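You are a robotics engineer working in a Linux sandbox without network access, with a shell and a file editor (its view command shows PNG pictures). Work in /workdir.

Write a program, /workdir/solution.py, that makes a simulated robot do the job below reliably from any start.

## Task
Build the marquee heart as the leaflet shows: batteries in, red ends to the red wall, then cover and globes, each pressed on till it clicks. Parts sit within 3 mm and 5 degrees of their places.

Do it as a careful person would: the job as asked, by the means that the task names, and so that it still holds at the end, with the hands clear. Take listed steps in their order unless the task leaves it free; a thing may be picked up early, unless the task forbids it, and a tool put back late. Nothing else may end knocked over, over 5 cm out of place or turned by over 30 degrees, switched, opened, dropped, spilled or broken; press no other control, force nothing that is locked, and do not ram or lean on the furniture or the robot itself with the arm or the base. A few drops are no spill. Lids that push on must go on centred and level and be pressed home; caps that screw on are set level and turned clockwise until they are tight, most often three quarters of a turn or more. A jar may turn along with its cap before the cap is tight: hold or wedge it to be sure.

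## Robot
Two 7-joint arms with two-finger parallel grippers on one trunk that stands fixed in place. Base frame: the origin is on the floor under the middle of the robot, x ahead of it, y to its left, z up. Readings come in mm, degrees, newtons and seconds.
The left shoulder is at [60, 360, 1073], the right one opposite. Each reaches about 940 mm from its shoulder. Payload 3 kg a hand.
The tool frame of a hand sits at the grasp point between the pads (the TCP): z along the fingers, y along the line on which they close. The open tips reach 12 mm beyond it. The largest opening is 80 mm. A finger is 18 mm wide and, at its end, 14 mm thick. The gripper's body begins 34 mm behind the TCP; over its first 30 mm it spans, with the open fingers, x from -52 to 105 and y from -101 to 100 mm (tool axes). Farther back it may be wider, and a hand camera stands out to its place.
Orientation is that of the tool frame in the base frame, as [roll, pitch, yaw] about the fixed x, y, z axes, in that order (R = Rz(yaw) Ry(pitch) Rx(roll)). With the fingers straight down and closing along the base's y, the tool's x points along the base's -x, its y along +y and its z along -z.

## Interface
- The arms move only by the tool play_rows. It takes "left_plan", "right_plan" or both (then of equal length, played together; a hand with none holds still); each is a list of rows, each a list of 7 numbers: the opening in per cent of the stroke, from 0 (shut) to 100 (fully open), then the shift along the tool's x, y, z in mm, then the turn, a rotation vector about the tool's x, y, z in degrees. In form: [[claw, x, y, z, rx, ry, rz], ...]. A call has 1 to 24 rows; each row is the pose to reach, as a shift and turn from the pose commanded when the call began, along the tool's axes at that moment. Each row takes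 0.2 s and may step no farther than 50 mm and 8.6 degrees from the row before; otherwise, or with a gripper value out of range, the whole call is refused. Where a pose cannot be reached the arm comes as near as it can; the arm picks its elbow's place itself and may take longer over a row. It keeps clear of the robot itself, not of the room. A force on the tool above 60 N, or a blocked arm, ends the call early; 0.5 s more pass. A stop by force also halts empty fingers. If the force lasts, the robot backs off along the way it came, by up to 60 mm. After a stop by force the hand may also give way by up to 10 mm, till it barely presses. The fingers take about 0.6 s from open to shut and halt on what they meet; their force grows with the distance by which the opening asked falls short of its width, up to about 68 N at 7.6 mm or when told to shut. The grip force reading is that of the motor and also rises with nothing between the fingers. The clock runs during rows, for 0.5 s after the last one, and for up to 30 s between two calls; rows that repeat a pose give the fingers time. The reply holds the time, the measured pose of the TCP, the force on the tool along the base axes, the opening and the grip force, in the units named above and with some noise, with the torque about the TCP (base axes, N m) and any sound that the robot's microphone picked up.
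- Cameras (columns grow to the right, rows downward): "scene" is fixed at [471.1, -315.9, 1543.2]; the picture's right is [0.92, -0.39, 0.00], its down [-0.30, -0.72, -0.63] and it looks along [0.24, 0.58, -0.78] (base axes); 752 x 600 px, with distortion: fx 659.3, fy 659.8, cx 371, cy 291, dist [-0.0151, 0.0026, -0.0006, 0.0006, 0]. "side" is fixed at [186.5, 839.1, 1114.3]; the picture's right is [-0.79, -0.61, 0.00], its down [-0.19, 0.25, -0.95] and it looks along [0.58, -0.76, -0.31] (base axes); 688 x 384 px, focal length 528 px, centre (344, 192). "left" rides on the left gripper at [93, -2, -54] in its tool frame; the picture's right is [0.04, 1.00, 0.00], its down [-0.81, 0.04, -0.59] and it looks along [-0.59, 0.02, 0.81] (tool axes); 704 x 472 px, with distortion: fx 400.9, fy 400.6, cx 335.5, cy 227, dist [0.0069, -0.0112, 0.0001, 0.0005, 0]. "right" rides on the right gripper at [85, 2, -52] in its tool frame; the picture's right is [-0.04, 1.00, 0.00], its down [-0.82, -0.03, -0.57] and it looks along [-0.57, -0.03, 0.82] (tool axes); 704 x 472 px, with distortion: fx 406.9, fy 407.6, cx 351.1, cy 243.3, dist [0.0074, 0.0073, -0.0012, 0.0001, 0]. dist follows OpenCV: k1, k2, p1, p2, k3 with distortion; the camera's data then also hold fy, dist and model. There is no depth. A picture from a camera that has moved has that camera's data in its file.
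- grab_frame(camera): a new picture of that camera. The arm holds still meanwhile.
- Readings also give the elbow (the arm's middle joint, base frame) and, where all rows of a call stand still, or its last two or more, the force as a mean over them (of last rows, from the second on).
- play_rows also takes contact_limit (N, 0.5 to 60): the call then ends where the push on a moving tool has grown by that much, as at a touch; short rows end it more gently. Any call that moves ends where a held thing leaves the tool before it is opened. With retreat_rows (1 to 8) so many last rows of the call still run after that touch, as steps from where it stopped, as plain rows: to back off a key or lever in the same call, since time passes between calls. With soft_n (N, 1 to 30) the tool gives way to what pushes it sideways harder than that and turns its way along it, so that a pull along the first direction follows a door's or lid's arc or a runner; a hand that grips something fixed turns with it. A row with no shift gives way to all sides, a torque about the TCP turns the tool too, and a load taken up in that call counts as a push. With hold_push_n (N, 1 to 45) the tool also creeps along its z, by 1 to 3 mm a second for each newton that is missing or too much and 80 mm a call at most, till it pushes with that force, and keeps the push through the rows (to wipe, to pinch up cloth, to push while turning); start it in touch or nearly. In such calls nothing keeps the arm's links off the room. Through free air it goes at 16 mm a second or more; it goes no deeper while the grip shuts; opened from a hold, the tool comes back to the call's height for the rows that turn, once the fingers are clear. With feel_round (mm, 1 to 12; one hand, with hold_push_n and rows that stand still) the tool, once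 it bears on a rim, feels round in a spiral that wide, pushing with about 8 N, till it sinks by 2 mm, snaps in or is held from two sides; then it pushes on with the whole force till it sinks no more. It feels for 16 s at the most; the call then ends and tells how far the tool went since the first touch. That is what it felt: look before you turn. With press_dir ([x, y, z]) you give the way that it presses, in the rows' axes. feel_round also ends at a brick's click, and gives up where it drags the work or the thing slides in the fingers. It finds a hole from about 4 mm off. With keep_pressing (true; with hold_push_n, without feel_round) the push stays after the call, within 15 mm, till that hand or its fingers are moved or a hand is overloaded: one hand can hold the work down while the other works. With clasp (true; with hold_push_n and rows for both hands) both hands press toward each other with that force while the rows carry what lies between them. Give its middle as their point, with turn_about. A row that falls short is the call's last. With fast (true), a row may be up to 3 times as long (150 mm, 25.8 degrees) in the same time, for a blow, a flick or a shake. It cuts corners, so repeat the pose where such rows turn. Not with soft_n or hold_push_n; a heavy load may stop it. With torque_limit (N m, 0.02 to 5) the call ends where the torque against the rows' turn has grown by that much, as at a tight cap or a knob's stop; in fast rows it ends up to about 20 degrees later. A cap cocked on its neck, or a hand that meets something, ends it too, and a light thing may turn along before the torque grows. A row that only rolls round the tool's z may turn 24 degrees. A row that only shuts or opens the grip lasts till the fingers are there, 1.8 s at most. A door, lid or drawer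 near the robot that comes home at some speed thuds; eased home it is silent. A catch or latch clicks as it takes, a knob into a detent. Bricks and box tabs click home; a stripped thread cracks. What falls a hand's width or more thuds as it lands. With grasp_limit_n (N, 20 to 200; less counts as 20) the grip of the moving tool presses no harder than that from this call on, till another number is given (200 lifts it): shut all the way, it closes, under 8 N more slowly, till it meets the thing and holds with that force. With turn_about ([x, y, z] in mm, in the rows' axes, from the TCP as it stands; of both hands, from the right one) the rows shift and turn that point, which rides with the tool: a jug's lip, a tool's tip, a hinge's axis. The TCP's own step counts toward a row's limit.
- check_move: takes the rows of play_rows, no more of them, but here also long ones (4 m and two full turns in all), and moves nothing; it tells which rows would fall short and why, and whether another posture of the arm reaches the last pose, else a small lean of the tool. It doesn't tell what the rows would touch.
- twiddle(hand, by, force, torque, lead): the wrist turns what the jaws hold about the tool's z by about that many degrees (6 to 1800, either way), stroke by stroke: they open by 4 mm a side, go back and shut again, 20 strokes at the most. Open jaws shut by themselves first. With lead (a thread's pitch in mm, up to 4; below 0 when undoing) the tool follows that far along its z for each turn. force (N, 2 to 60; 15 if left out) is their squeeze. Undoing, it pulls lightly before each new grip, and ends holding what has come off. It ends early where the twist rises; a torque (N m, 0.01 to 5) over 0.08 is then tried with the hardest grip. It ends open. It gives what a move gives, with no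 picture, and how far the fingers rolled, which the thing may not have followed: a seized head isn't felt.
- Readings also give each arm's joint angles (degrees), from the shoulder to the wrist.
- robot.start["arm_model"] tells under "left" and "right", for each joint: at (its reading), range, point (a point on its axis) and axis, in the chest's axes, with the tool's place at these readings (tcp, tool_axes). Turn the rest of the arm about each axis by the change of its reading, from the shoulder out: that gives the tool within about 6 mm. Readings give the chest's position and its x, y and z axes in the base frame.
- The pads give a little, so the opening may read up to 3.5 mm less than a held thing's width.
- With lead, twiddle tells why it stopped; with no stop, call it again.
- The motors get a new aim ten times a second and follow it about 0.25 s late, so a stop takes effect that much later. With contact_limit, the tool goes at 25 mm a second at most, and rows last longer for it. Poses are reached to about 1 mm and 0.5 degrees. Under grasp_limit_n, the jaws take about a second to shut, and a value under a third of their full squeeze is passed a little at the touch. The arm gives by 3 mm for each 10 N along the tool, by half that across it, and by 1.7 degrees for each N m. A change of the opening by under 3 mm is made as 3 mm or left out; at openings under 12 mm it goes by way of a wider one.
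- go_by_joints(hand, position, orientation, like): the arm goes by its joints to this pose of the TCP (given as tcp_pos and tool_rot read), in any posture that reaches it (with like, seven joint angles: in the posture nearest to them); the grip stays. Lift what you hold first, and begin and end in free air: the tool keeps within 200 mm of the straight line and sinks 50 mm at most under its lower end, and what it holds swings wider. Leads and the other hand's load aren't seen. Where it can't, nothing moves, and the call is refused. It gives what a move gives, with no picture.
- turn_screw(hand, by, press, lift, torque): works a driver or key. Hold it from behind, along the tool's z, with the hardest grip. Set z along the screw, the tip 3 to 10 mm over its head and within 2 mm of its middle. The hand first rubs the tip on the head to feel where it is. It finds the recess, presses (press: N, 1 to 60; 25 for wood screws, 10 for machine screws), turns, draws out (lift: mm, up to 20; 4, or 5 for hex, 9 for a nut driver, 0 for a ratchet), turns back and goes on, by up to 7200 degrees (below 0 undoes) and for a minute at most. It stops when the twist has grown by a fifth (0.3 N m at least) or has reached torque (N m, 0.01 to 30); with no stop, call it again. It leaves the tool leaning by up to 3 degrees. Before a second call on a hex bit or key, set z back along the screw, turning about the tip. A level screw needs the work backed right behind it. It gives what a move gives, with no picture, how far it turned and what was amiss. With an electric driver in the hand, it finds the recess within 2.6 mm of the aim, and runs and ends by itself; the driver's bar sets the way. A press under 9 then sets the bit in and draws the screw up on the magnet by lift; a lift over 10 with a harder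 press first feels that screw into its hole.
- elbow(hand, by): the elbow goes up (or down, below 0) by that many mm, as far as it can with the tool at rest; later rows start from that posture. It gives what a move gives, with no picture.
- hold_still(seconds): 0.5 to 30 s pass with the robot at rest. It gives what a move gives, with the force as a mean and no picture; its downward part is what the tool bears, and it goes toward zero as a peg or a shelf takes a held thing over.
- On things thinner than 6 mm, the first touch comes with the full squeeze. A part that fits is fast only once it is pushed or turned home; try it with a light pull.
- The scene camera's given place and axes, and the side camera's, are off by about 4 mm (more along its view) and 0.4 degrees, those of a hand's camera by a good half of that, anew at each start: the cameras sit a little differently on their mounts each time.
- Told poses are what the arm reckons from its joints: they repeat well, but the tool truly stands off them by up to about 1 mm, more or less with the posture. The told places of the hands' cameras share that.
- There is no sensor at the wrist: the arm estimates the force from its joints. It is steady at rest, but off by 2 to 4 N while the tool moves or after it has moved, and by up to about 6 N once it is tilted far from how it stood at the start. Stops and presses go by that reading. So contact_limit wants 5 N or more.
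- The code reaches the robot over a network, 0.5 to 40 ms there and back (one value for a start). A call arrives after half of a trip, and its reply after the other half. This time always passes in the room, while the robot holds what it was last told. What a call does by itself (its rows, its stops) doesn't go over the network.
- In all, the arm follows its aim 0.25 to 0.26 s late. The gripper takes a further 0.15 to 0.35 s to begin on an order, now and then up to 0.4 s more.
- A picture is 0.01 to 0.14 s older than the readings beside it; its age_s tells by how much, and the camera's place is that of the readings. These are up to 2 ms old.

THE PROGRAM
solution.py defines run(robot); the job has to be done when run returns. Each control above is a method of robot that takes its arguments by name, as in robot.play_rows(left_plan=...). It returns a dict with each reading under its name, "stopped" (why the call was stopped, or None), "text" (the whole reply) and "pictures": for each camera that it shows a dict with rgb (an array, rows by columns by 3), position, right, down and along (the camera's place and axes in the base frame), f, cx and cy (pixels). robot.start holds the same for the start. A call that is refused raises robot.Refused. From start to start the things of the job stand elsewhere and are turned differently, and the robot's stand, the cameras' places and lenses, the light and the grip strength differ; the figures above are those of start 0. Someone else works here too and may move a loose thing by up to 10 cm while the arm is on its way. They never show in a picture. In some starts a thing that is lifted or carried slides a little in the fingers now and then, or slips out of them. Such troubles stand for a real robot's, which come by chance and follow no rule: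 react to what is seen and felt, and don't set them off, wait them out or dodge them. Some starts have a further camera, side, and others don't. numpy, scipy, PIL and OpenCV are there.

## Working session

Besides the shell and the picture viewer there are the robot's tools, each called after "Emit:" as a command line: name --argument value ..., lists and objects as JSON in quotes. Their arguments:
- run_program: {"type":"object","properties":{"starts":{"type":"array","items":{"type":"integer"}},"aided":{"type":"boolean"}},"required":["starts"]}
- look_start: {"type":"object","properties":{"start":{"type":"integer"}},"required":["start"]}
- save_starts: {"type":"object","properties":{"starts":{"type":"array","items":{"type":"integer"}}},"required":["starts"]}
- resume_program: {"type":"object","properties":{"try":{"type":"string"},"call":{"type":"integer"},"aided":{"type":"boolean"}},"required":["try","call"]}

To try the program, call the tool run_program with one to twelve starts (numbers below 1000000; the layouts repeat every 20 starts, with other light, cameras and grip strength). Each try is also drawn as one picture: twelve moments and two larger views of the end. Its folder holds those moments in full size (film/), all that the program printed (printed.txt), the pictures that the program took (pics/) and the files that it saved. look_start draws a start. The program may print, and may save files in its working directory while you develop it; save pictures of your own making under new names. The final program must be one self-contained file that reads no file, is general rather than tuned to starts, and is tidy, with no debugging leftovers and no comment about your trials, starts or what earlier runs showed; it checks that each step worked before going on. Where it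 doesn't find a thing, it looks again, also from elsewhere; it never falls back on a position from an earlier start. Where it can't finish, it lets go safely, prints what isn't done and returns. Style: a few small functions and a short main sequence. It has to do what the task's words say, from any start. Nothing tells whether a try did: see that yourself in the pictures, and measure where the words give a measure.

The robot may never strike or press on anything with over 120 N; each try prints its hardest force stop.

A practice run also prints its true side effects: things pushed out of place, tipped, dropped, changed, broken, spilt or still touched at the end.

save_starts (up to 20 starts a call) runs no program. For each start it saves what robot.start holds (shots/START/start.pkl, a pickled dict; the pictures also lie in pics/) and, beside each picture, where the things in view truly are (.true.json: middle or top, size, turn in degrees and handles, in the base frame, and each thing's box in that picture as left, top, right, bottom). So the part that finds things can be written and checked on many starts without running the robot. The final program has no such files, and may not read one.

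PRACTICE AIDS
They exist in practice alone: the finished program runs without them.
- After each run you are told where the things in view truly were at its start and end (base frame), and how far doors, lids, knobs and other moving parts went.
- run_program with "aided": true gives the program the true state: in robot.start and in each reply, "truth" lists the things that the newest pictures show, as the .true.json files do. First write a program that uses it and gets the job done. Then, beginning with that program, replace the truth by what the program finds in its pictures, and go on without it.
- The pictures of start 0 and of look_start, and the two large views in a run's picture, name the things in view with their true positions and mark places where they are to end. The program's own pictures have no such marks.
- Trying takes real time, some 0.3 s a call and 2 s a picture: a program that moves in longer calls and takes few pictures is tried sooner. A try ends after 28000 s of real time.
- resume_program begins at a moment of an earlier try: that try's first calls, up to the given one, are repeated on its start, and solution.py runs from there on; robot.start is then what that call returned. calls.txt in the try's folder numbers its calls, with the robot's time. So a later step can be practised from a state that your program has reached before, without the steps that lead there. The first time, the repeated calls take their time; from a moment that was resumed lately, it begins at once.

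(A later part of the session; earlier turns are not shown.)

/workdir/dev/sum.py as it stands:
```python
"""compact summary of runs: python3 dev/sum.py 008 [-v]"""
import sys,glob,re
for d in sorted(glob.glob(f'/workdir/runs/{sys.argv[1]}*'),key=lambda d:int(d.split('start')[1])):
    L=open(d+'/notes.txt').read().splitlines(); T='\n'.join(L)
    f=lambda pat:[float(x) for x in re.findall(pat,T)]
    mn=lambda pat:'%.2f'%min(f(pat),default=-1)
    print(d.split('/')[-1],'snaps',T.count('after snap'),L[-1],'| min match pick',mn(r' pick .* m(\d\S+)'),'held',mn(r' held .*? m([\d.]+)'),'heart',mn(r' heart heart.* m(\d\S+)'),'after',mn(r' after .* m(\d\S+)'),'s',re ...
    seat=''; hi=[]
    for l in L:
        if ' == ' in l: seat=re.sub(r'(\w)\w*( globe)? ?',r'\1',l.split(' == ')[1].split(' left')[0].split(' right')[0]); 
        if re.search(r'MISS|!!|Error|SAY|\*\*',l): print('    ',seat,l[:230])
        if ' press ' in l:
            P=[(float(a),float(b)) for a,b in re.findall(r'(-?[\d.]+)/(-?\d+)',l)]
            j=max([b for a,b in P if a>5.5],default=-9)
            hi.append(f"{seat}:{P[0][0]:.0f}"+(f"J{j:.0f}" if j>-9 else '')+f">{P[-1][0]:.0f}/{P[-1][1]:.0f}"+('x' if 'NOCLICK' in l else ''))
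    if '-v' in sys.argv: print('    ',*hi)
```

Emit:
run_program --starts '[212,213,214,215,216,217,218,219,220,221,222,223]'

```text
start 212: the program ran to its end; ended at 446 s after 371 calls; force stops 0; side effects: none; picture: runs/016_start212/film.png
truly, at the start (base frame, mm): battery middle [649.0, -235.0, 748.0], turned 110.0 degrees; battery middle [610.0, -249.0, 748.0], turned 110.0 degrees; battery cover middle [604.0, 215.0, 744.0], turned 25.0 degrees; white globe middle [826.0, -273.0, 759.0], turned 148.0 degrees; white globe middle [805.0, 176.0, 759.0], turned 105.0 degrees; white globe middle [853.0, 249.0, 759.0], turned -12.0 degrees; white globe middle [866.0, 188.0, 759.0], turned 51.0 degrees; gold globe middle [793.0, 236.0, 759.0], turned 170.0 degrees; gold globe middle [768.0, -294.0, 759.0], turned -173.0 degrees; gold globe middle [806.0, -215.0, 759.0], turned -44.0 degrees; gold globe middle [747.0, -235.0, 759.0], turned 61.0 degrees; battery rest middle [630.0, -242.0, 740.0], turned 110.0 degrees; marquee heart middle [702.0, -32.0, 746.0], turned -101.0 degrees; globe holder middle [829.0, 212.0, 739.0], turned -79.0 degrees; globe holder middle [787.0, -254.0, 739.0], turned -70.0 degrees; sugar tin middle [691.0, 460.0, 743.0], turned -38.0 degrees
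truly, at the end (base frame, mm): battery middle [690.0, -35.0, 756.0], turned -101.0 degrees; battery middle [718.0, -40.0, 756.0], turned -101.0 degrees; battery cover middle [704.0, -38.0, 757.0], turned -101.0 degrees; white globe middle [712.0, -149.0, 769.0], turned 167.0 degrees; white globe middle [618.0, -21.0, 769.0], turned 91.0 degrees; white globe middle [754.0, 62.0, 769.0], turned -22.0 degrees; white globe middle [760.0, -49.0, 769.0], turned 27.0 degrees; gold globe middle [801.0, 10.0, 769.0], turned 161.0 degrees; gold globe middle [682.0, 25.0, 769.0], turned -169.0 degrees; gold globe middle [660.0, -88.0, 769.0], turned -39.0 degrees; gold globe middle [776.0, -119.0, 769.0], turned 85.0 degrees; sugar tin middle [691.0, 460.0, 743.0], turned -38.0 degrees
truly, parts that move: pink mailer right inner wall turns from 90 (shut) to 0 (open) degrees: 0 at the start, 0 to 0 on the way, 0 at the end; pink mailer right wall top turns from 90 (shut) to 0 (open) degrees: 0 at the start, 0 to 0 on the way, 0 at the end; pink mailer right back ear turns from 90 (shut) to 0 (open) degrees: 0 at the start, 0 to 0 on the way, 0 at the end; pink mailer right lid wing turns from 90 (shut) to 0 (open) degrees: 0 at the start, 0 to 0 on the way, 0 at the end; pink mailer right outer wall turns from 90 (shut) to 0 (open) degrees: -0 at the start, -0 to -0 on the way, -0 at the end; pink mailer right front ear turns from 90 (shut) to 0 (open) degrees: -0 at the start, -0 to -0 on the way, -0 at the end; pink mailer tuck flap turns from 90 (shut) to 0 (open) degrees: -0 at the start, -0 to -0 on the way, -0 at the end

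start 213: the program ran to its end; ended at 569 s after 464 calls; force stops 0; side effects: none; picture: runs/016_start213/film.png
truly, at the start (base frame, mm): battery middle [580.0, 170.0, 749.0], turned 98.0 degrees; battery middle [619.0, 175.0, 749.0], turned 98.0 degrees; battery cover middle [543.0, -195.0, 746.0], turned 9.0 degrees; white globe middle [614.0, -269.0, 759.0], turned 61.0 degrees; white globe middle [672.0, -262.0, 759.0], turned -10.0 degrees; white globe middle [719.0, 221.0, 759.0], turned 128.0 degrees; white globe middle [775.0, 206.0, 759.0], turned 140.0 degrees; gold globe middle [734.0, 277.0, 759.0], turned -130.0 degrees; gold globe middle [621.0, -327.0, 759.0], turned -94.0 degrees; gold globe middle [790.0, 262.0, 759.0], turned 62.0 degrees; gold globe middle [679.0, -320.0, 759.0], turned -66.0 degrees; globe holder middle [646.0, -294.0, 740.0], turned -83.0 degrees; battery rest middle [599.0, 172.0, 742.0], turned -82.0 degrees; globe holder middle [754.0, 242.0, 740.0], turned -105.0 degrees; marquee heart middle [743.0, -9.0, 747.0], turned -99.0 degrees; sugar tin middle [809.0, 401.0, 745.0], turned -71.0 degrees
truly, at the end (base frame, mm): battery middle [742.0, -10.0, 756.0], turned -98.0 degrees; battery middle [768.0, -15.0, 758.0], turned -99.0 degrees; battery cover middle [755.0, -13.0, 757.0], turned -99.0 degrees; white globe middle [766.0, -117.0, 769.0], turned 66.0 degrees; white globe middle [808.0, -21.0, 769.0], turned -5.0 degrees; white globe middle [674.0, 1.0, 769.0], turned 121.0 degrees; white globe middle [799.0, 82.0, 769.0], turned 132.0 degrees; gold globe middle [845.0, 35.0, 769.0], turned -165.0 degrees; gold globe middle [825.0, -86.0, 769.0], turned -72.0 degrees; gold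 globe middle [733.0, 46.0, 769.0], turned 52.0 degrees; gold globe middle [716.0, -61.0, 769.0], turned -45.0 degrees; pink mailer right front ear middle [620.0, 595.0, 736.0], turned to -0.0 degrees (shut 90.0, open 0.0); pink mailer right wall top middle [715.0, 554.0, 736.0], turned to 0.0 degrees (shut 90.0, open 0.0); pink mailer right outer wall middle [712.0, 591.0, 736.0], turned to -0.0 degrees (shut 90.0, open 0.0); pink mailer front wall middle [611.0, 711.0, 736.0], turned to 0.0 degrees (shut 90.0, open 0.0); pink mailer right inner wall middle [717.0, 518.0, 736.0], turned to 0.0 degrees (shut 90.0, open 0.0)
truly, parts that move: pink mailer right inner wall turns from 90 (shut) to 0 (open) degrees: 0 at the start, 0 to 0 on the way, 0 at the end; pink mailer right wall top turns from 90 (shut) to 0 (open) degrees: 0 at the start, 0 to 0 on the way, 0 at the end; pink mailer right front ear turns from 90 (shut) to 0 (open) degrees: -0 at the start, -0 to -0 on the way, -0 at the end; pink mailer right outer wall turns from 90 (shut) to 0 (open) degrees: -0 at the start, -0 to -0 on the way, -0 at the end; pink mailer front wall turns from 90 (shut) to 0 (open) degrees: 0 at the start, 0 to 0 on the way, 0 at the end
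cover: the part is no longer there

start 214: the program ran to its end; ended at 429 s after 361 calls; force stops 0; side effects: none; picture: runs/016_start214/film.png
truly, at the start (base frame, mm): battery middle [586.0, 243.0, 754.0], turned -89.0 degrees; battery middle [625.0, 244.0, 754.0], turned -89.0 degrees; battery cover middle [613.0, -159.0, 750.0], turned 8.0 degrees; white globe middle [724.0, 239.0, 764.0], turned -148.0 degrees; white globe middle [699.0, -213.0, 764.0], turned -20.0 degrees; white globe middle [799.0, 208.0, 764.0], turned 159.0 degrees; white globe middle [756.0, -210.0, 764.0], turned -86.0 degrees; gold globe middle [746.0, 186.0, 764.0], turned 121.0 degrees; gold globe middle [702.0, -270.0, 764.0], turned 123.0 degrees; gold globe middle [760.0, -267.0, 764.0], turned -86.0 degrees; gold globe middle [778.0, 261.0, 764.0], turned -96.0 degrees; battery rest middle [605.0, 244.0, 747.0], turned -89.0 degrees; globe holder middle [729.0, -240.0, 745.0], turned -87.0 degrees; globe holder middle [762.0, 224.0, 745.0], turned -68.0 degrees; marquee heart middle [712.0, -3.0, 752.0], turned -54.0 degrees; sugar tin middle [699.0, 444.0, 749.0], turned -137.0 degrees
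truly, at the end (base frame, mm): battery middle [732.0, 5.0, 761.0], turned -55.0 degrees; battery middle [710.0, -11.0, 761.0], turned -55.0 degrees; battery cover middle [721.0, -3.0, 762.0], turned -55.0 degrees; white globe middle [654.0, -50.0, 773.0], turned -173.0 degrees; white globe middle [801.0, -69.0, 773.0], turned -30.0 degrees; white globe middle [686.0, 95.0, 773.0], turned -90.0 degrees; white globe middle [765.0, 28.0, 773.0], turned -66.0 degrees; gold globe middle [665.0, 23.0, 773.0], turned 112.0 degrees; gold globe middle [822.0, -6.0, 773.0], turned 145.0 degrees; gold globe middle [727.0, -64.0, 775.0], turned -33.0 degrees; gold globe middle [751.0, 93.0, 773.0], turned -121.0 degrees; pink mailer right front ear middle [634.0, 596.0, 741.0], turned to -0.0 degrees (shut 90.0, open 0.0); sugar tin middle [699.0, 444.0, 749.0], turned -137.0 degrees; pink mailer right outer wall middle [724.0, 617.0, 741.0], turned to -0.0 degrees (shut 90.0, open 0.0); pink mailer right wall top middle [736.0, 583.0, 741.0], turned to 0.0 degrees (shut 90.0, open 0.0); pink mailer right inner wall middle [749.0, 549.0, 741.0], turned to 0.0 degrees (shut 90.0, open 0.0)
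truly, parts that move: pink mailer right inner wall turns from 90 (shut) to 0 (open) degrees: 0 at the start, 0 to 0 on the way, 0 at the end; pink mailer right front ear turns from 90 (shut) to 0 (open) degrees: -0 at the start, -0 to -0 on the way, -0 at the end; pink mailer front wall turns from 90 (shut) to 0 (open) degrees: 0 at the start, 0 to 0 on the way, 0 at the end; pink mailer right outer wall turns from 90 (shut) to 0 (open) degrees: -0 at the start, -0 to -0 on the way, -0 at the end; pink mailer right wall top turns from 90 (shut) to 0 (open) degrees: 0 at the start, 0 to 0 on the way, 0 at the end

start 215: the program ran to its end; ended at 478 s after 405 calls; force stops 0; side effects: none; picture: runs/016_start215/film.png
truly, at the start (base frame, mm): battery middle [646.0, 303.0, 764.0], turned -115.0 degrees; battery middle [683.0, 285.0, 764.0], turned -115.0 degrees; battery cover middle [572.0, -213.0, 760.0], turned 126.0 degrees; white globe middle [782.0, 299.0, 775.0], turned -106.0 degrees; white globe middle [753.0, -192.0, 775.0], turned 42.0 degrees; white globe middle [746.0, -253.0, 775.0], turned -7.0 degrees; white globe middle [839.0, 233.0, 775.0], turned -69.0 degrees; gold globe middle [692.0, -185.0, 775.0], turned 172.0 degrees; gold globe middle [778.0, 237.0, 775.0], turned -142.0 degrees; gold globe middle [685.0, -246.0, 775.0], turned 112.0 degrees; gold globe middle [843.0, 295.0, 775.0], turned -136.0 degrees; globe holder middle [719.0, -219.0, 755.0], turned -97.0 degrees; battery rest middle [664.0, 294.0, 757.0], turned -115.0 degrees; marquee heart middle [718.0, 71.0, 762.0], turned -147.0 degrees; globe holder middle [811.0, 266.0, 755.0], turned -94.0 degrees; sugar tin middle [778.0, 442.0, 759.0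], turned -63.0 degrees
truly, at the end (base frame, mm): battery middle [714.0, 76.0, 772.0], turned -147.0 degrees; battery middle [730.0, 51.0, 772.0], turned -148.0 degrees; battery cover middle [722.0, 63.0, 773.0], turned -147.0 degrees; white globe middle [753.0, 15.0, 785.0], turned -133.0 degrees; white globe middle [648.0, -19.0, 785.0], turned 62.0 degrees; white globe middle [675.0, 137.0, 785.0], turned 7.0 degrees; white globe middle [828.0, 96.0, 785.0], turned -80.0 degrees; gold globe middle [656.0, 60.0, 785.0], turned -155.0 degrees; gold globe middle [823.0, 26.0, 785.0], turned -153.0 degrees; gold globe middle [713.0, -44.0, 785.0], turned 130.0 degrees; gold globe middle [752.0, 122.0, 785.0], turned -134.0 degrees; pink mailer front wall middle [726.0, 720.0, 750.0], turned to 0.0 degrees (shut 90.0, open 0.0); sugar tin middle [778.0, 442.0, 759.0], turned -63.0 degrees
truly, parts that move: pink mailer front wall turns from 90 (shut) to 0 (open) degrees: 0 at the start, 0 to 0 on the way, 0 at the end; pink mailer right front ear turns from 90 (shut) to 0 (open) degrees: -0 at the start, -0 to -0 on the way, -0 at the end; pink mailer right inner wall turns from 90 (shut) to 0 (open) degrees: 0 at the start, 0 to 0 on the way, 0 at the end

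start 216: the program ran to its end; ended at 621 s after 505 calls; force stops 0; side effects: none; picture: runs/016_start216/film.png
truly, at the start (base frame, mm): battery middle [616.0, 201.0, 751.0], turned 107.0 degrees; battery middle [654.0, 213.0, 751.0], turned 107.0 degrees; battery cover middle [564.0, -269.0, 747.0], turned -6.0 degrees; white globe middle [735.0, 240.0, 761.0], turned -73.0 degrees; white globe middle [746.0, 182.0, 761.0], turned 5.0 degrees; white globe middle [764.0, -269.0, 761.0], turned -126.0 degrees; white globe middle [803.0, 193.0, 761.0], turned -48.0 degrees; gold globe middle [793.0, 250.0, 761.0], turned -65.0 degrees; gold globe middle [767.0, -327.0, 761.0], turned -106.0 degrees; gold globe middle [823.0, -266.0, 761.0], turned -97.0 degrees; gold globe middle [826.0, -324.0, 761.0], turned 165.0 degrees; battery rest middle [636.0, 206.0, 744.0], turned -73.0 degrees; globe holder middle [769.0, 216.0, 742.0], turned -80.0 degrees; globe holder middle [795.0, -296.0, 742.0], turned -87.0 degrees; marquee heart middle [685.0, -55.0, 749.0], turned -51.0 degrees; sugar tin middle [669.0, 427.0, 746.0], turned -62.0 degrees
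truly, at the end (base frame, mm): battery middle [681.0, -61.0, 758.0], turned -49.0 degrees; battery middle [702.0, -43.0, 758.0], turned -49.0 degrees; battery cover middle [691.0, -52.0, 759.0], turned -50.0 degrees; white globe middle [646.0, 43.0, 771.0], turned -93.0 degrees; white globe middle [733.0, -16.0, 771.0], turned 39.0 degrees; white globe middle [780.0, -111.0, 771.0], turned -116.0 degrees; white globe middle [628.0, -107.0, 771.0], turned -67.0 degrees; gold globe middle [704.0, -114.0, 771.0], turned -100.0 degrees; gold globe middle [794.0, -46.0, 771.0], turned -81.0 degrees; gold globe middle [632.0, -31.0, 771.0], turned -70.0 degrees; gold globe middle [713.0, 49.0, 771.0], turned 175.0 degrees; pink mailer right wall top middle [581.0, 562.0, 738.0], turned to 0.0 degrees (shut 90.0, open 0.0); pink mailer right inner wall middle [563.0, 530.0, 738.0], turned to 0.0 degrees (shut 90.0, open 0.0); pink mailer right outer wall middle [598.0, 594.0, 738.0], turned to -0.0 degrees (shut 90.0, open 0.0); pink mailer right front ear middle [523.0, 647.0, 738.0], turned to -0.0 degrees (shut 90.0, open 0.0); pink mailer right back ear middle [683.0, 561.0, 738.0], turned to 0.0 degrees (shut 90.0, open 0.0)
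truly, parts that move: pink mailer right inner wall turns from 90 (shut) to 0 (open) degrees: 0 at the start, 0 to 0 on the way, 0 at the end; pink mailer right lid wing turns from 90 (shut) to 0 (open) degrees: 0 at the start, 0 to 0 on the way, 0 at the end; pink mailer right back ear turns from 90 (shut) to 0 (open) degrees: 0 at the start, 0 to 0 on the way, 0 at the end; pink mailer right wall top turns from 90 (shut) to 0 (open) degrees: 0 at the start, 0 to 0 on the way, 0 at the end; pink mailer right outer wall turns from 90 (shut) to 0 (open) degrees: -0 at the start, -0 to -0 on the way, -0 at the end; pink mailer right front ear turns from 90 (shut) to 0 (open) degrees: -0 at the start, -0 to -0 on the way, -0 at the end
cover: the part has moved
gold globe 3: the right hand falls short

start 217: the program ran to its end; ended at 546 s after 461 calls; force stops 0; side effects: none; picture: runs/016_start217/film.png
truly, at the start (base frame, mm): battery middle [545.0, -314.0, 753.0], turned 87.0 degrees; battery middle [586.0, -316.0, 753.0], turned 87.0 degrees; battery cover middle [685.0, 92.0, 750.0], turned 156.0 degrees; white globe middle [681.0, -422.0, 764.0], turned 20.0 degrees; white globe middle [818.0, 48.0, 764.0], turned 172.0 degrees; white globe middle [837.0, 106.0, 764.0], turned -170.0 degrees; white globe middle [631.0, -388.0, 764.0], turned 150.0 degrees; gold globe middle [779.0, 125.0, 764.0], turned 38.0 degrees; gold globe middle [666.0, -338.0, 764.0], turned 88.0 degrees; gold globe middle [716.0, -373.0, 764.0], turned 141.0 degrees; gold globe middle [760.0, 67.0, 764.0], turned -170.0 degrees; battery rest middle [566.0, -316.0, 746.0], turned -93.0 degrees; globe holder middle [674.0, -380.0, 744.0], turned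 -125.0 degrees; pink mailer left front ear middle [718.0, 693.0, 740.0], turned to -0.0 degrees (shut 90.0, open 0.0)
truly, at the end (base frame, mm): battery middle [801.0, -183.0, 761.0], turned -115.0 degrees; battery middle [775.0, -171.0, 761.0], turned -115.0 degrees; battery cover middle [788.0, -177.0, 762.0], turned 65.0 degrees; white globe middle [839.0, -201.0, 774.0], turned 40.0 degrees; white globe middle [859.0, -93.0, 774.0], turned 161.0 degrees; white globe middle [710.0, -140.0, 774.0], turned 178.0 degrees; white globe middle [770.0, -285.0, 774.0], turned 153.0 degrees; gold globe middle [782.0, -112.0, 774.0], turned 13.0 degrees; gold globe middle [838.0, -271.0, 774.0], turned 93.0 degrees; gold globe middle [734.0, -215.0, 774.0], turned 162.0 degrees; gold globe middle [892.0, -154.0, 774.0], turned 180.0 degrees; pink mailer front wall middle [750.0, 581.0, 740.0], turned to 0.0 degrees (shut 90.0, open 0.0); globe holder middle [674.0, -380.0, 744.0], turned -125.0 degrees; pink mailer left front ear middle [718.0, 693.0, 740.0], turned to -0.0 degrees (shut 90.0, open 0.0)
truly, parts that move: pink mailer left front ear turns from 90 (shut) to 0 (open) degrees: -0 at the start, -0 to -0 on the way, -0 at the end; pink mailer right front ear turns from 90 (shut) to 0 (open) degrees: -0 at the start, -0 to -0 on the way, -0 at the end; pink mailer front wall turns from 90 (shut) to 0 (open) degrees: 0 at the start, 0 to 0 on the way, 0 at the end; pink mailer right inner wall turns from 90 (shut) to 0 (open) degrees: 0 at the start, 0 to 0 on the way, 0 at the end; pink mailer right wall top turns from 90 (shut) to 0 (open) degrees: 0 at the start, 0 to 0 on the way, 0 at the end

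start 218: the program ran to its end; ended at 448 s after 387 calls; force stops 0; side effects: none; picture: runs/016_start218/film.png
truly, at the start (base frame, mm): battery middle [638.0, 45.0, 756.0], turned 92.0 degrees; battery middle [679.0, 47.0, 756.0], turned 92.0 degrees; battery cover middle [544.0, -410.0, 753.0], turned 162.0 degrees; white globe middle [684.0, -416.0, 767.0], turned 154.0 degrees; white globe middle [716.0, -496.0, 767.0], turned 151.0 degrees; white globe middle [843.0, 32.0, 767.0], turned -38.0 degrees; white globe middle [740.0, -440.0, 767.0], turned 80.0 degrees; gold globe middle [783.0, 37.0, 767.0], turned 37.0 degrees; gold globe middle [660.0, -472.0, 767.0], turned -74.0 degrees; gold globe middle [838.0, -29.0, 767.0], turned 22.0 degrees; gold globe middle [777.0, -23.0, 767.0], turned 143.0 degrees; globe holder middle [700.0, -456.0, 747.0], turned -113.0 degrees; pink mailer right front ear middle [722.0, 451.0, 743.0], turned to -0.0 degrees (shut 90.0, open 0.0); pink mailer front wall middle [774.0, 555.0, 743.0], turned to 0.0 degrees (shut 90.0, open 0.0)
truly, at the end (base frame, mm): battery middle [696.0, -150.0, 764.0], turned -145.0 degrees; battery middle [712.0, -173.0, 764.0], turned -146.0 degrees; battery cover middle [704.0, -161.0, 765.0], turned -146.0 degrees; white globe middle [736.0, -208.0, 777.0], turned 143.0 degrees; white globe middle [808.0, -127.0, 777.0], turned -174.0 degrees; white globe middle [656.0, -90.0, 777.0], turned -64.0 degrees; white globe middle [633.0, -245.0, 777.0], turned 85.0 degrees; gold globe middle [639.0, -166.0, 777.0], turned 26.0 degrees; gold globe middle [698.0, -268.0, 777.0], turned -54.0 degrees; gold globe middle [733.0, -103.0, 777.0], turned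 26.0 degrees; gold globe middle [805.0, -196.0, 777.0], turned 133.0 degrees; globe holder middle [700.0, -456.0, 747.0], turned -113.0 degrees; pink mailer right front ear middle [722.0, 451.0, 743.0], turned to -0.0 degrees (shut 90.0, open 0.0); pink mailer front wall middle [774.0, 555.0, 743.0], turned to 0.0 degrees (shut 90.0, open 0.0)
truly, parts that move: pink mailer right front ear turns from 90 (shut) to 0 (open) degrees: -0 at the start, -0 to -0 on the way, -0 at the end; pink mailer front wall turns from 90 (shut) to 0 (open) degrees: 0 at the start, 0 to 0 on the way, 0 at the end; pink mailer right inner wall turns from 90 (shut) to 0 (open) degrees: 0 at the start, 0 to 0 on the way, 0 at the end; pink mailer right wall top turns from 90 (shut) to 0 (open) degrees: 0 at the start, 0 to 0 on the way, 0 at the end; pink mailer right outer wall turns from 90 (shut) to 0 (open) degrees: -0 at the start, -0 to -0 on the way, -0 at the end

start 219: the program ran to its end; ended at 538 s after 411 calls; force stops 0; side effects: none; picture: runs/016_start219/film.png
truly, at the start (base frame, mm): battery middle [641.0, 141.0, 753.0], turned -104.0 degrees; battery middle [680.0, 131.0, 753.0], turned -104.0 degrees; battery cover middle [671.0, -286.0, 749.0], turned 103.0 degrees; white globe middle [762.0, -300.0, 763.0], turned -84.0 degrees; white globe middle [803.0, 89.0, 763.0], turned -114.0 degrees; white globe middle [862.0, 100.0, 763.0], turned 67.0 degrees; white globe middle [739.0, -356.0, 763.0], turned 1.0 degrees; gold globe middle [792.0, 148.0, 763.0], turned 123.0 degrees; gold globe middle [794.0, -379.0, 763.0], turned -180.0 degrees; gold globe middle [817.0, -323.0, 763.0], turned -125.0 degrees; gold globe middle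 [851.0, 159.0, 763.0], turned -91.0 degrees; battery rest middle [660.0, 136.0, 746.0], turned -104.0 degrees; globe holder middle [827.0, 124.0, 744.0], turned -79.0 degrees; globe holder middle [778.0, -340.0, 744.0], turned -112.0 degrees; marquee heart middle [794.0, -49.0, 751.0], turned -129.0 degrees; sugar tin middle [833.0, 345.0, 747.0], turned -115.0 degrees
truly, at the end (base frame, mm): battery middle [723.0, -42.0, 761.0], turned -113.0 degrees; battery middle [749.0, -53.0, 761.0], turned -113.0 degrees; battery cover middle [736.0, -47.0, 761.0], turned 67.0 degrees; white globe middle [722.0, -155.0, 773.0], turned -47.0 degrees; white globe middle [658.0, -14.0, 773.0], turned -107.0 degrees; white globe middle [756.0, 33.0, 763.0], turned -51.0 degrees; white globe middle [788.0, -69.0, 773.0], turned 22.0 degrees; gold globe middle [791.0, 161.0, 763.0], turned 116.0 degrees; gold globe middle [794.0, -379.0, 763.0], turned -180.0 degrees; gold globe middle [817.0, -323.0, 763.0], turned -125.0 degrees; gold globe middle [850.0, 163.0, 763.0], turned -96.0 degrees; pink mailer right inner wall middle [767.0, 548.0, 740.0], turned to 0.0 degrees (shut 90.0, open 0.0)
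truly, parts that move: pink mailer right inner wall turns from 90 (shut) to 0 (open) degrees: 0 at the start, 0 to 0 on the way, 0 at the end; pink mailer right wall top turns from 90 (shut) to 0 (open) degrees: 0 at the start, 0 to 0 on the way, 0 at the end; pink mailer right outer wall turns from 90 (shut) to 0 (open) degrees: -0 at the start, -0 to -0 on the way, -0 at the end; pink mailer right back ear turns from 90 (shut) to 0 (open) degrees: 0 at the start, 0 to 0 on the way, 0 at the end
white globe 4: the heart has moved
white globe 4: the heart has moved
white globe 4: the part does not click home
white globe 4: the part is no longer there
white globe 4: the part is no longer there
Not done (no way on at the white globe 4): white globe 4, gold globe 1, gold globe 2, gold globe 3, gold globe 4

start 220: the program ran to its end; ended at 408 s after 361 calls; force stops 0; side effects: none; picture: runs/016_start220/film.png
truly, at the start (base frame, mm): battery middle [651.0, -70.0, 758.0], turned -105.0 degrees; battery middle [689.0, -80.0, 758.0], turned -105.0 degrees; battery cover middle [652.0, 427.0, 755.0], turned -7.0 degrees; white globe middle [777.0, 496.0, 769.0], turned 62.0 degrees; white globe middle [763.0, 438.0, 769.0], turned -82.0 degrees; white globe middle [777.0, 14.0, 769.0], turned 163.0 degrees; white globe middle [786.0, -44.0, 769.0], turned 25.0 degrees; gold globe middle [835.0, 24.0, 769.0], turned -42.0 degrees; gold globe middle [820.0, 425.0, 769.0], turned 6.0 degrees; gold globe middle [834.0, 482.0, 769.0], turned 127.0 degrees; gold globe middle [844.0, -34.0, 769.0], turned 17.0 degrees; battery rest middle [670.0, -75.0, 751.0], turned -105.0 degrees; sugar tin middle [671.0, 598.0, 754.0], turned -85.0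 degrees; globe holder middle [810.0, -10.0, 749.0], turned -80.0 degrees; pink mailer right inner wall middle [609.0, 698.0, 745.0], turned to 0.0 degrees (shut 90.0, open 0.0); globe holder middle [799.0, 460.0, 749.0], turned -104.0 degrees
truly, at the end (base frame, mm): battery middle [753.0, 139.0, 766.0], turned -27.0 degrees; battery middle [766.0, 163.0, 766.0], turned -27.0 degrees; battery cover middle [760.0, 151.0, 767.0], turned -27.0 degrees; white globe middle [682.0, 223.0, 778.0], turned 35.0 degrees; white globe middle [864.0, 129.0, 778.0], turned -109.0 degrees; white globe middle [785.0, 200.0, 778.0], turned -150.0 degrees; white globe middle [721.0, 77.0, 778.0], turned 27.0 degrees; gold globe middle [794.0, 98.0, 778.0], turned -69.0 degrees; gold globe middle [853.0, 195.0, 778.0], turned -7.0 degrees; gold globe middle [742.0, 253.0, 778.0], turned 100.0 degrees; gold globe middle [696.0, 148.0, 778.0], turned 21.0 degrees; sugar tin middle [671.0, 598.0, 754.0], turned -85.0 degrees; pink mailer right inner wall middle [609.0, 698.0, 745.0], turned to 0.0 degrees (shut 90.0, open 0.0); pink mailer right wall top middle [606.0, 735.0, 745.0], turned to 0.0 degrees (shut 90.0, open 0.0); pink mailer right outer wall middle [603.0, 771.0, 745.0], turned to -0.0 degrees (shut 90.0, open 0.0); pink mailer right front ear middle [511.0, 775.0, 745.0], turned to -0.0 degrees (shut 90.0, open 0.0)
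truly, parts that move: pink mailer right inner wall turns from 90 (shut) to 0 (open) degrees: 0 at the start, 0 to 0 on the way, 0 at the end; pink mailer right wall top turns from 90 (shut) to 0 (open) degrees: 0 at the start, 0 to 0 on the way, 0 at the end; pink mailer right outer wall turns from 90 (shut) to 0 (open) degrees: -0 at the start, -0 to -0 on the way, -0 at the end; pink mailer right front ear turns from 90 (shut) to 0 (open) degrees: -0 at the start, -0 to -0 on the way, -0 at the end; pink mailer right back ear turns from 90 (shut) to 0 (open) degrees: 0 at the start, 0 to 0 on the way, 0 at the end; pink mailer right lid wing turns from 90 (shut) to 0 (open) degrees: 0 at the start, 0 to 0 on the way, 0 at the end

start 221: the program ran to its end; ended at 439 s after 378 calls; force stops 0; side effects: none; picture: runs/016_start221/film.png
truly, at the start (base frame, mm): battery middle [606.0, -99.0, 760.0], turned 81.0 degrees; battery middle [565.0, -93.0, 760.0], turned 81.0 degrees; battery cover middle [592.0, 401.0, 756.0], turned 18.0 degrees; white globe middle [790.0, -88.0, 770.0], turned -12.0 degrees; white globe middle [776.0, -29.0, 770.0], turned 22.0 degrees; white globe middle [776.0, 434.0, 770.0], turned -153.0 degrees; white globe middle [717.0, -43.0, 770.0], turned -107.0 degrees; gold globe middle [802.0, 379.0, 770.0], turned 56.0 degrees; gold globe middle [731.0, -102.0, 770.0], turned 121.0 degrees; gold globe middle [747.0, 353.0, 770.0], turned -30.0 degrees; gold globe middle [721.0, 408.0, 770.0], turned -95.0 degrees; battery rest middle [586.0, -96.0, 752.0], turned 81.0 degrees; pink mailer right front ear middle [482.0, 785.0, 746.0], turned to -0.0 degrees (shut 90.0, open 0.0); pink mailer right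 inner wall middle [520.0, 667.0, 746.0], turned to 0.0 degrees (shut 90.0, open 0.0); pink mailer right wall top middle [538.0, 699.0, 746.0], turned to 0.0 degrees (shut 90.0, open 0.0); pink mailer right outer wall middle [556.0, 731.0, 746.0], turned to -0.0 degrees (shut 90.0, open 0.0)
truly, at the end (base frame, mm): battery middle [734.0, 144.0, 767.0], turned -31.0 degrees; battery middle [720.0, 120.0, 767.0], turned -30.0 degrees; battery cover middle [727.0, 132.0, 768.0], turned -31.0 degrees; white globe middle [683.0, 58.0, 780.0], turned 2.0 degrees; white globe middle [756.0, 181.0, 780.0], turned 82.0 degrees; white globe middle [651.0, 211.0, 780.0], turned -168.0 degrees; white globe middle [833.0, 103.0, 780.0], turned -92.0 degrees; gold globe middle [826.0, 172.0, 780.0], turned 40.0 degrees; gold globe middle [662.0, 133.0, 780.0], turned 134.0 degrees; gold globe middle [759.0, 75.0, 780.0], turned -135.0 degrees; gold globe middle [715.0, 238.0, 780.0], turned -112.0 degrees; sugar tin middle [626.0, 633.0, 754.0], turned -113.0 degrees; pink mailer right inner wall middle [520.0, 667.0, 746.0], turned to 0.0 degrees (shut 90.0, open 0.0); pink mailer right wall top middle [538.0, 699.0, 746.0], turned to 0.0 degrees (shut 90.0, open 0.0); pink mailer right back ear middle [641.0, 695.0, 746.0], turned to 0.0 degrees (shut 90.0, open 0.0); pink mailer right outer wall middle [556.0, 731.0, 746.0], turned to -0.0 degrees (shut 90.0, open 0.0)
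truly, parts that move: pink mailer right front ear turns from 90 (shut) to 0 (open) degrees: -0 at the start, -0 to -0 on the way, -0 at the end; pink mailer right inner wall turns from 90 (shut) to 0 (open) degrees: 0 at the start, 0 to 0 on the way, 0 at the end; pink mailer right wall top turns from 90 (shut) to 0 (open) degrees: 0 at the start, 0 to 0 on the way, 0 at the end; pink mailer right outer wall turns from 90 (shut) to 0 (open) degrees: -0 at the start, -0 to -0 on the way, -0 at the end; pink mailer right back ear turns from 90 (shut) to 0 (open) degrees: 0 at the start, 0 to 0 on the way, 0 at the end; pink mailer right lid wing turns from 90 (shut) to 0 (open) degrees: 0 at the start, 0 to 0 on the way, 0 at the end; pink mailer tuck flap turns from 90 (shut) to 0 (open) degrees: -0 at the start, -0 to -0 on the way, -0 at the end

start 222: the program ran to its end; ended at 433 s after 369 calls; force stops 0; side effects: none; picture: runs/016_start222/film.png
truly, at the start (base frame, mm): battery middle [808.0, -447.0, 755.0], turned 134.0 degrees; battery middle [778.0, -476.0, 755.0], turned 134.0 degrees; battery cover middle [661.0, 55.0, 752.0], turned 174.0 degrees; white globe middle [793.0, 76.0, 766.0], turned -89.0 degrees; white globe middle [702.0, -412.0, 766.0], turned 117.0 degrees; white globe middle [839.0, 37.0, 766.0], turned 146.0 degrees; white globe middle [638.0, -468.0, 766.0], turned 64.0 degrees; gold globe middle [642.0, -408.0, 766.0], turned -120.0 degrees; gold globe middle [800.0, -9.0, 766.0], turned 109.0 degrees; gold globe middle [698.0, -472.0, 766.0], turned -48.0 degrees; gold globe middle [754.0, 30.0, 766.0], turned 30.0 degrees; pink mailer right front ear middle [715.0, 567.0, 742.0], turned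 to -0.0 degrees (shut 90.0, open 0.0); pink mailer right inner wall middle [702.0, 444.0, 742.0], turned to 0.0 degrees (shut 90.0, open 0.0); pink mailer right wall top middle [731.0, 466.0, 742.0], turned to 0.0 degrees (shut 90.0, open 0.0); pink mailer right outer wall middle [761.0, 488.0, 742.0], turned to -0.0 degrees (shut 90.0, open 0.0)
truly, at the end (base frame, mm): battery middle [771.0, -221.0, 763.0], turned -92.0 degrees; battery middle [743.0, -219.0, 763.0], turned -93.0 degrees; battery cover middle [757.0, -220.0, 764.0], turned 87.0 degrees; white globe middle [814.0, -223.0, 776.0], turned -136.0 degrees; white globe middle [781.0, -327.0, 776.0], turned 115.0 degrees; white globe middle [671.0, -216.0, 776.0], turned 143.0 degrees; white globe middle [791.0, -116.0, 776.0], turned 76.0 degrees; gold globe middle [845.0, -160.0, 776.0], turned -107.0 degrees; gold globe middle [722.0, -275.0, 776.0], turned 106.0 degrees; gold globe middle [728.0, -162.0, 776.0], turned -21.0 degrees; gold globe middle [839.0, -288.0, 776.0], turned 12.0 degrees; globe holder middle [670.0, -440.0, 746.0], turned -94.0 degrees
truly, parts that move: pink mailer right front ear turns from 90 (shut) to 0 (open) degrees: -0 at the start, -0 to -0 on the way, -0 at the end; pink mailer right inner wall turns from 90 (shut) to 0 (open) degrees: 0 at the start, 0 to 0 on the way, 0 at the end; pink mailer right wall top turns from 90 (shut) to 0 (open) degrees: 0 at the start, 0 to 0 on the way, 0 at the end; pink mailer right outer wall turns from 90 (shut) to 0 (open) degrees: -0 at the start, -0 to -0 on the way, -0 at the end; pink mailer right back ear turns from 90 (shut) to 0 (open) degrees: 0 at the start, 0 to 0 on the way, 0 at the end; pink mailer right lid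 wing turns from 90 (shut) to 0 (open) degrees: 0 at the start, 0 to 0 on the way, 0 at the end; pink mailer tuck flap turns from 90 (shut) to 0 (open) degrees: -0 at the start, -0 to -0 on the way, -0 at the end

start 223: the program ran to its end; ended at 541 s after 463 calls; force stops 0; side effects: none; picture: runs/016_start223/film.png
truly, at the start (base frame, mm): battery middle [626.0, 328.0, 762.0], turned -103.0 degrees; battery middle [666.0, 318.0, 762.0], turned -103.0 degrees; battery cover middle [699.0, -162.0, 759.0], turned -68.0 degrees; white globe middle [834.0, -85.0, 773.0], turned 58.0 degrees; white globe middle [749.0, 377.0, 773.0], turned -158.0 degrees; white globe middle [861.0, -140.0, 773.0], turned 84.0 degrees; white globe middle [732.0, 436.0, 773.0], turned -3.0 degrees; gold globe middle [779.0, -112.0, 773.0], turned 57.0 degrees; gold globe middle [806.0, -166.0, 773.0], turned 145.0 degrees; gold globe middle [808.0, 394.0, 773.0], turned -153.0 degrees; gold globe middle [791.0, 453.0, 773.0], turned 43.0 degrees; battery rest middle [646.0, 323.0, 755.0], turned -103.0 degrees; globe holder middle [770.0, 415.0, 753.0], turned -75.0 degrees; sugar tin middle [688.0, 536.0, 757.0], turned -143.0 degrees; pink mailer right inner wall middle [690.0, 608.0, 749.0], turned to 0.0 degrees (shut 90.0, open 0.0); marquee heart middle [713.0, 82.0, 761.0], turned -48.0 degrees
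truly, at the end (base frame, mm): battery middle [708.0, 77.0, 770.0], turned -48.0 degrees; battery middle [729.0, 96.0, 770.0], turned -48.0 degrees; battery cover middle [718.0, 87.0, 771.0], turned -48.0 degrees; white globe middle [669.0, 186.0, 783.0], turned 71.0 degrees; white globe middle [811.0, 27.0, 783.0], turned 170.0 degrees; white globe middle [654.0, 29.0, 783.0], turned 82.0 degrees; white globe middle [761.0, 125.0, 783.0], turned -6.0 degrees; gold globe middle [732.0, 22.0, 783.0], turned 98.0 degrees; gold globe middle [656.0, 107.0, 783.0], turned 171.0 degrees; gold globe middle [826.0, 95.0, 783.0], turned -171.0 degrees; gold globe middle [739.0, 192.0, 783.0], turned 26.0 degrees; pink mailer right front ear middle [576.0, 655.0, 749.0], turned to -0.0 degrees (shut 90.0, open 0.0); sugar tin middle [688.0, 536.0, 757.0], turned -143.0 degrees; pink mailer right inner wall middle [690.0, 608.0, 749.0], turned to 0.0 degrees (shut 90.0, open 0.0); pink mailer right wall top middle [678.0, 642.0, 749.0], turned to 0.0 degrees (shut 90.0, open 0.0); pink mailer right outer wall middle [665.0, 677.0, 749.0], turned to -0.0 degrees (shut 90.0, open 0.0)
truly, parts that move: pink mailer right inner wall turns from 90 (shut) to 0 (open) degrees: 0 at the start, 0 to 0 on the way, 0 at the end; pink mailer right front ear turns from 90 (shut) to 0 (open) degrees: -0 at the start, -0 to -0 on the way, -0 at the end; pink mailer right wall top turns from 90 (shut) to 0 (open) degrees: 0 at the start, 0 to 0 on the way, 0 at the end; pink mailer right outer wall turns from 90 (shut) to 0 (open) degrees: -0 at the start, -0 to -0 on the way, -0 at the end
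```

```bash
cd /workdir && python3 dev/sum.py 016 | cut -c1-220; grep -n "== white globe 4" -A28 runs/016_start219/notes.txt | cut -c1-230
```

```text
016_start212 snaps 11 c371 t446 end cpu 18.8 | min match pick 0.91 held 0.67 heart 0.85 after 0.87 s ['1.051']
016_start213 snaps 11 c464 t569 end cpu 26.2 | min match pick 0.86 held 0.72 heart 0.82 after 0.70 s ['0.985']
     c c98 t134 MISS the part is no longer there
     w1 c146 t202 held [-0.37 0.00 4.4] [-0.24 0.00 -1.05] white[667.5 0.83 818.9] y-9.1 m1.00 up[-0.45 0.02 10.0] tilt 2.6 25.2 ** slid #29
     g3 c399 t493 held [-0.11 0.06 4.7] [-0.06 0.05 -0.20] gold[843.4 36.4 789.7] y-39.1 m1.00 up[-0.39 0.18 10.0] tilt 2.3 25.6 ** slid #59
016_start214 snaps 11 c361 t429 end cpu 18.7 | min match pick 0.75 held 0.84 heart 0.86 after 0.80 s ['0.979']
     g1 c267 t321 !! pop None
016_start215 snaps 11 c405 t478 end cpu 20.0 | min match pick 0.86 held 0.66 heart 0.89 after 0.73 s ['1.046']
016_start216 snaps 11 c505 t621 end cpu 33.2 | min match pick 0.87 held 0.82 heart 0.82 after 0.86 s ['0.997']
     c c95 t125 MISS the part has moved
     g3 c418 t506 MISS the right hand falls short
     g3 c435 t542 held [0.42 0.08 6.0] [0.15 0.29 0.94] gold[718.4 53.4 818.7] y9.5 m0.92 up[-0.02 -0.75 10.0] tilt 4.2 25.8 ** slid #68
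016_start217 snaps 11 c461 t546 end cpu 20.4 | min match pick 0.89 held 0.67 heart 0.85 after 0.86 s ['1.035']
     w2 c179 t228 held [0.20 -0.10 7.5] [0.46 -0.10 2.2] white[770.5 -286.2 821.5] y4.7 m0.96 up[0.10 0.53 10.0] tilt 2.8 26.6 ** slid #31
016_start218 snaps 11 c387 t448 end cpu 22.4 | min match pick 0.77 held 0.81 heart 0.90 after 0.72 s ['1.032']
016_start219 snaps 6 c411 t538 end cpu 30.8 | min match pick 0.87 held 0.59 heart 0.06 after 0.49 s ['1.020']
     c c119 t150 ** slid heart [-33.2 14.0 -0.01] [2.4 -0.30 -0.20]
     w3 c223 t269 held [-0.51 0.27 6.1] [0.44 0.27 1.16] white[813.7 -76.0 822.1] y5.2 m1.00 up[-0.68 0.28 10.0] tilt 4.1 26.5 ** slid #37
     w4 c296 t354 MISS the heart has moved
     w4 c318 t385 held [-1.9 0.36 0.85] [-1.37 0.36 -3.9] white[806.0 47.9 826.4] y-37.8 m0.70 up[-0.74 0.78 9.9] tilt 6.1 26.8 ** slid #50
     w4 c318 t385 MISS the heart has moved
     w4 c357 t459 held [-2.6 0.19 0.91] [-0.29 -0.02 0.77] white[793.9 42.0 793.5] y-50.6 m0.69 up[-0.58 -0.23 10.0] tilt 3.5 26.5 ** slid #62
     w4 c392 t497 MISS the part does not click home
     w4 c401 t514 MISS the part is no longer there
     w4 c410 t534 MISS the part is no longer there
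     w4 c410 t534 SAY no way on at the white globe 4
016_start220 snaps 11 c361 t408 end cpu 17.7 | min match pick 0.86 held 0.76 heart 0.81 after 0.77 s ['1.002']
016_start221 snaps 11 c378 t439 end cpu 18.3 | min match pick 0.94 held 0.67 heart 0.85 after 0.87 s ['1.026']
     g4 c361 t420 held [-0.74 0.07 5.3] [0.08 0.07 0.42] gold[662.6 132.4 829.8] y14.7 m1.00 up[-0.22 0.34 10.0] tilt 2.4 26.7 ** slid #55
016_start222 snaps 11 c369 t433 end cpu 19.9 | min match pick 0.95 held 0.81 heart 0.91 after 0.87 s ['1.029']
016_start223 snaps 11 c463 t541 end cpu 20.4 | min match pick 0.81 held 0.63 heart 0.90 after 0.83 s ['1.038']
     g2 c351 t409 held [0.21 0.37 4.7] [-0.11 0.77 -0.41] gold[826.0 94.7 804.2] y-17.5 m0.98 up[-0.33 -0.13 10.0] tilt 2.0 27.3 ** slid #51
90:c249 t300 == white globe 4 left 12.7 [[18.0 683.3] [-1.49 699.8]] 31.0
91-c253 t310 near white[862.8 100.3 770.7] y-0.0 m1.00 #40
92-c255 t311 pick white[862.2 100.4 768.9] y-0.0 m1.00 -1.43 1.00 #40 #41
93-c261 t318 width 26.8 29.0
94-c266 t322 held [-0.37 -0.05 5.0] [-0.06 -0.05 -0.36] white[858.0 23.0 823.0] y-24.6 m0.97 tilt 0.00 26.8  #42
95-c266 t322 heart heart[767.7 -37.2 739.1] y-129.2 m0.96 s1.020 [0.69 -0.04 0.52] #42
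96-c270 t325 held [-0.36 -0.42 4.7] [0.01 -0.37 -0.33] white[859.6 24.1 794.8] y-24.2 m0.92 tilt 0.00 26.8  #43
97-c270 t325 heart heart[767.8 -36.8 739.0] y-129.3 m0.98 s1.020 [0.09 0.39 -0.06] #43
98-c273 t328 goal [857.1 24.0 782.7]
99-c276 t332 press 2.0/4 2.0/8 NOCLICK eased 0.40 [-0.50 -0.10]
100-c280 t337 press 2.5/0 2.0/6 1.9/14 1.8/19 NOCLICK eased 2.2 [0.60 0.00]
101-c283 t340 heart heart[768.8 -37.2 738.9] y-129.5 m0.97 s1.020 [0.97 -0.39 -0.15] #44
102-c283 t340 after white[860.7 22.6 781.5] y-129.5 m0.99 [0.34 -0.10 3.2] #44
103-c294 t352 press 1.6/3 1.4/10 1.3/17 1.1/23 1.1/29 -26.4/2 NOCLICK eased 0.50 [-4.6 1.7]
104-c296 t354 heart heart[766.8 -36.1 738.9] y-127.4 m0.06 s1.020 [-2.0 1.08 0.02] #45
105-c296 t354 MISS the heart has moved
106-c299 t358 survey gold[852.5 163.0 768.0] y0.0 m1.00 gold[792.1 161.7 769.9] y0.0 m0.96 white[757.6 21.3 770.1] y-0.0 m0.88 #46
107-c302 t364 survey gold[852.5 163.0 768.0] y0.0 m1.00 gold[793.2 -377.1 767.8] y0.0 m1.00 gold[815.8 -321.1 769.9] y-0.0 m1.00 gold[792.1 161.7 769.9] y0.0 m0.96 white[757.6 21.3 770.1] y-0.0 m0.88 #47
108:c302 t364 == white globe 4 left 3.5 [[56.0 661.0] [14.9 669.4]] 20.0
109-c305 t371 near white[757.5 20.5 766.1] y-0.0 m0.89 #48
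110-c307 t373 pick white[757.3 20.4 765.5] y-0.0 m0.89 3.5 1.00 #48 #49
111-c313 t380 width 26.8 29.0
112-c318 t385 held [-1.9 0.36 0.85] [-1.37 0.36 -3.9] white[806.0 47.9 826.4] y-37.8 m0.70 up[-0.74 0.78 9.9] tilt 6.1 26.8 ** slid #50
113-c318 t385 heart heart[733.4 -39.1 738.9] y-110.8 m0.09 s1.020 [-4.4 -3.2 0.01] #50
114-c318 t385 MISS the heart has moved
115-c322 t389 survey gold[852.7 163.3 767.1] y-0.0 m1.00 gold[792.2 161.9 768.8] y0.0 m0.96 #51
116-c325 t396 survey gold[852.7 163.3 767.1] y-0.0 m1.00 gold[792.9 -376.5 767.8] y0.0 m1.00 gold[815.8 -320.8 768.8] y-0.0 m1.00 gold[792.2 161.9 768.8] y0.0 m0.96 #52
117-c328 t402 survey gold[852.7 163.3 767.1] y-0.0 m1.00 gold[792.9 -376.5 767.8] y0.0 m1.00 gold[815.8 -320.8 768.8] y-0.0 m1.00 gold[792.4 161.1 769.5] y0.0 m0.96 #53
118-c331 t407 survey gold[852.7 163.3 767.1] y-0.0 m1.00 gold[792.9 -376.5 767.8] y0.0 m1.00 gold[815.8 -320.8 768.8] y-0.0 m1.00 gold[792.4 161.1 769.5] y0.0 m0.96 #54
119-c334 t413 survey gold[852.7 163.3 767.1] y-0.0 m1.00 gold[792.9 -376.5 767.8] y0.0 m1.00 gold[815.8 -320.8 768.8] y-0.0 m1.00 gold[792.0 161.3 769.7] y0.0 m1.00 #55
120-c337 t420 survey gold[852.7 163.3 767.1] y-0.0 m1.00 gold[792.9 -376.5 767.8] y0.0 m1.00 gold[815.8 -320.8 768.8] y-0.0 m1.00 gold[792.0 161.3 769.7] y0.0 m1.00 #56
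121-c340 t426 survey gold[852.7 163.3 767.1] y-0.0 m1.00 gold[792.9 -376.5 767.8] y0.0 m1.00 gold[815.8 -320.8 768.8] y-0.0 m1.00 gold[792.0 161.3 769.7] y0.0 m1.00 #57
122-c343 t432 survey gold[852.7 163.3 767.1] y-0.0 m1.00 gold[792.9 -376.5 767.8] y0.0 m1.00 gold[815.8 -320.8 768.8] y-0.0 m1.00 gold[792.0 161.3 769.7] y0.0 m1.00 #58
123-c346 t438 survey gold[852.7 163.3 767.1] y-0.0 m1.00 gold[792.9 -376.5 767.8] y0.0 m1.00 gold[815.8 -320.8 768.8] y-0.0 m1.00 gold[792.0 161.3 769.7] y0.0 m1.00 #59
124-c349 t446 survey gold[852.7 163.3 767.1] y-0.0 m1.00 gold[792.9 -376.5 767.8] y0.0 m1.00 gold[815.8 -320.8 768.8] y-0.0 m1.00 gold[792.0 161.3 769.7] y0.0 m1.00 #60
125-c353 t456 held [-2.3 0.21 0.14] [-0.36 -0.15 -0.71] white[795.0 41.4 823.0] y-50.7 m0.59 tilt 0.00 26.5  #61
126-c353 t456 heart heart[726.8 -44.4 738.9] y-110.8 m0.96 s1.020 [-1.21 0.26 0.04] #61
127-c357 t459 held [-2.6 0.19 0.91] [-0.29 -0.02 0.77] white[793.9 42.0 793.5] y-50.6 m0.69 up[-0.58 -0.23 10.0] tilt 3.5 26.5 ** slid #62
128-c357 t459 heart heart[726.8 -44.0 738.6] y-110.9 m0.96 s1.020 [-0.05 0.34 -0.35] #62
129-c359 t461 goal [796.6 41.4 779.5]
130-c361 t464 press 3.7/6 NOCLICK eased 0.30 [-0.40 0.20]
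131-c365 t469 press 3.8/0 2.9/6 2.1/12 1.0/19 NOCLICK eased -1.5 [0.20 -0.60]
132-c368 t472 heart heart[733.5 -46.0 739.0] y-112.9 m0.91 s1.020 [6.8 -1.9 0.40] #63
133-c368 t472 after white[808.4 35.2 785.8] y-112.9 m0.52 [4.3 -2.5 7.4] #63
134-c374 t478 press 0.2/1 -4.6/1 NOCLICK eased 1.00 [-1.10 0.40]
135-c376 t480 heart heart[733.6 -46.1 738.4] y-112.9 m0.92 s1.020 [0.04 -0.11 -0.53] #64
136-c376 t480 after white[807.4 35.5 781.9] y-112.9 m0.49 [3.2 -2.1 4.0] #64
--
144:c398 t508 == white globe 4 right 61.2 [[284.4 709.5] [6.0 678.8]] 31.0
145-c401 t514 near #68
146-c401 t514 MISS the part is no longer there
147-c404 t522 survey gold[852.4 163.6 767.9] y0.0 m1.00 gold[792.1 162.2 769.2] y0.0 m1.00 white[761.5 38.5 768.6] y0.0 m1.00 #69
148-c407 t529 survey gold[852.4 163.6 767.9] y0.0 m1.00 gold[792.1 162.2 769.2] y0.0 m1.00 white[761.5 38.5 768.6] y0.0 m1.00 gold[793.2 -376.6 767.8] y0.0 m1.00 gold[815.9 -320.8 769.6] y-0.0 m1.00 #70
149:c407 t529 == white globe 4 right 63.8 [[284.4 709.8] [6.0 678.9]] 31.0
150-c410 t534 near #71
151-c410 t534 MISS the part is no longer there
152-c410 t534 SAY no way on at the white globe 4
153-c411 t538 end cpu 30.8
```

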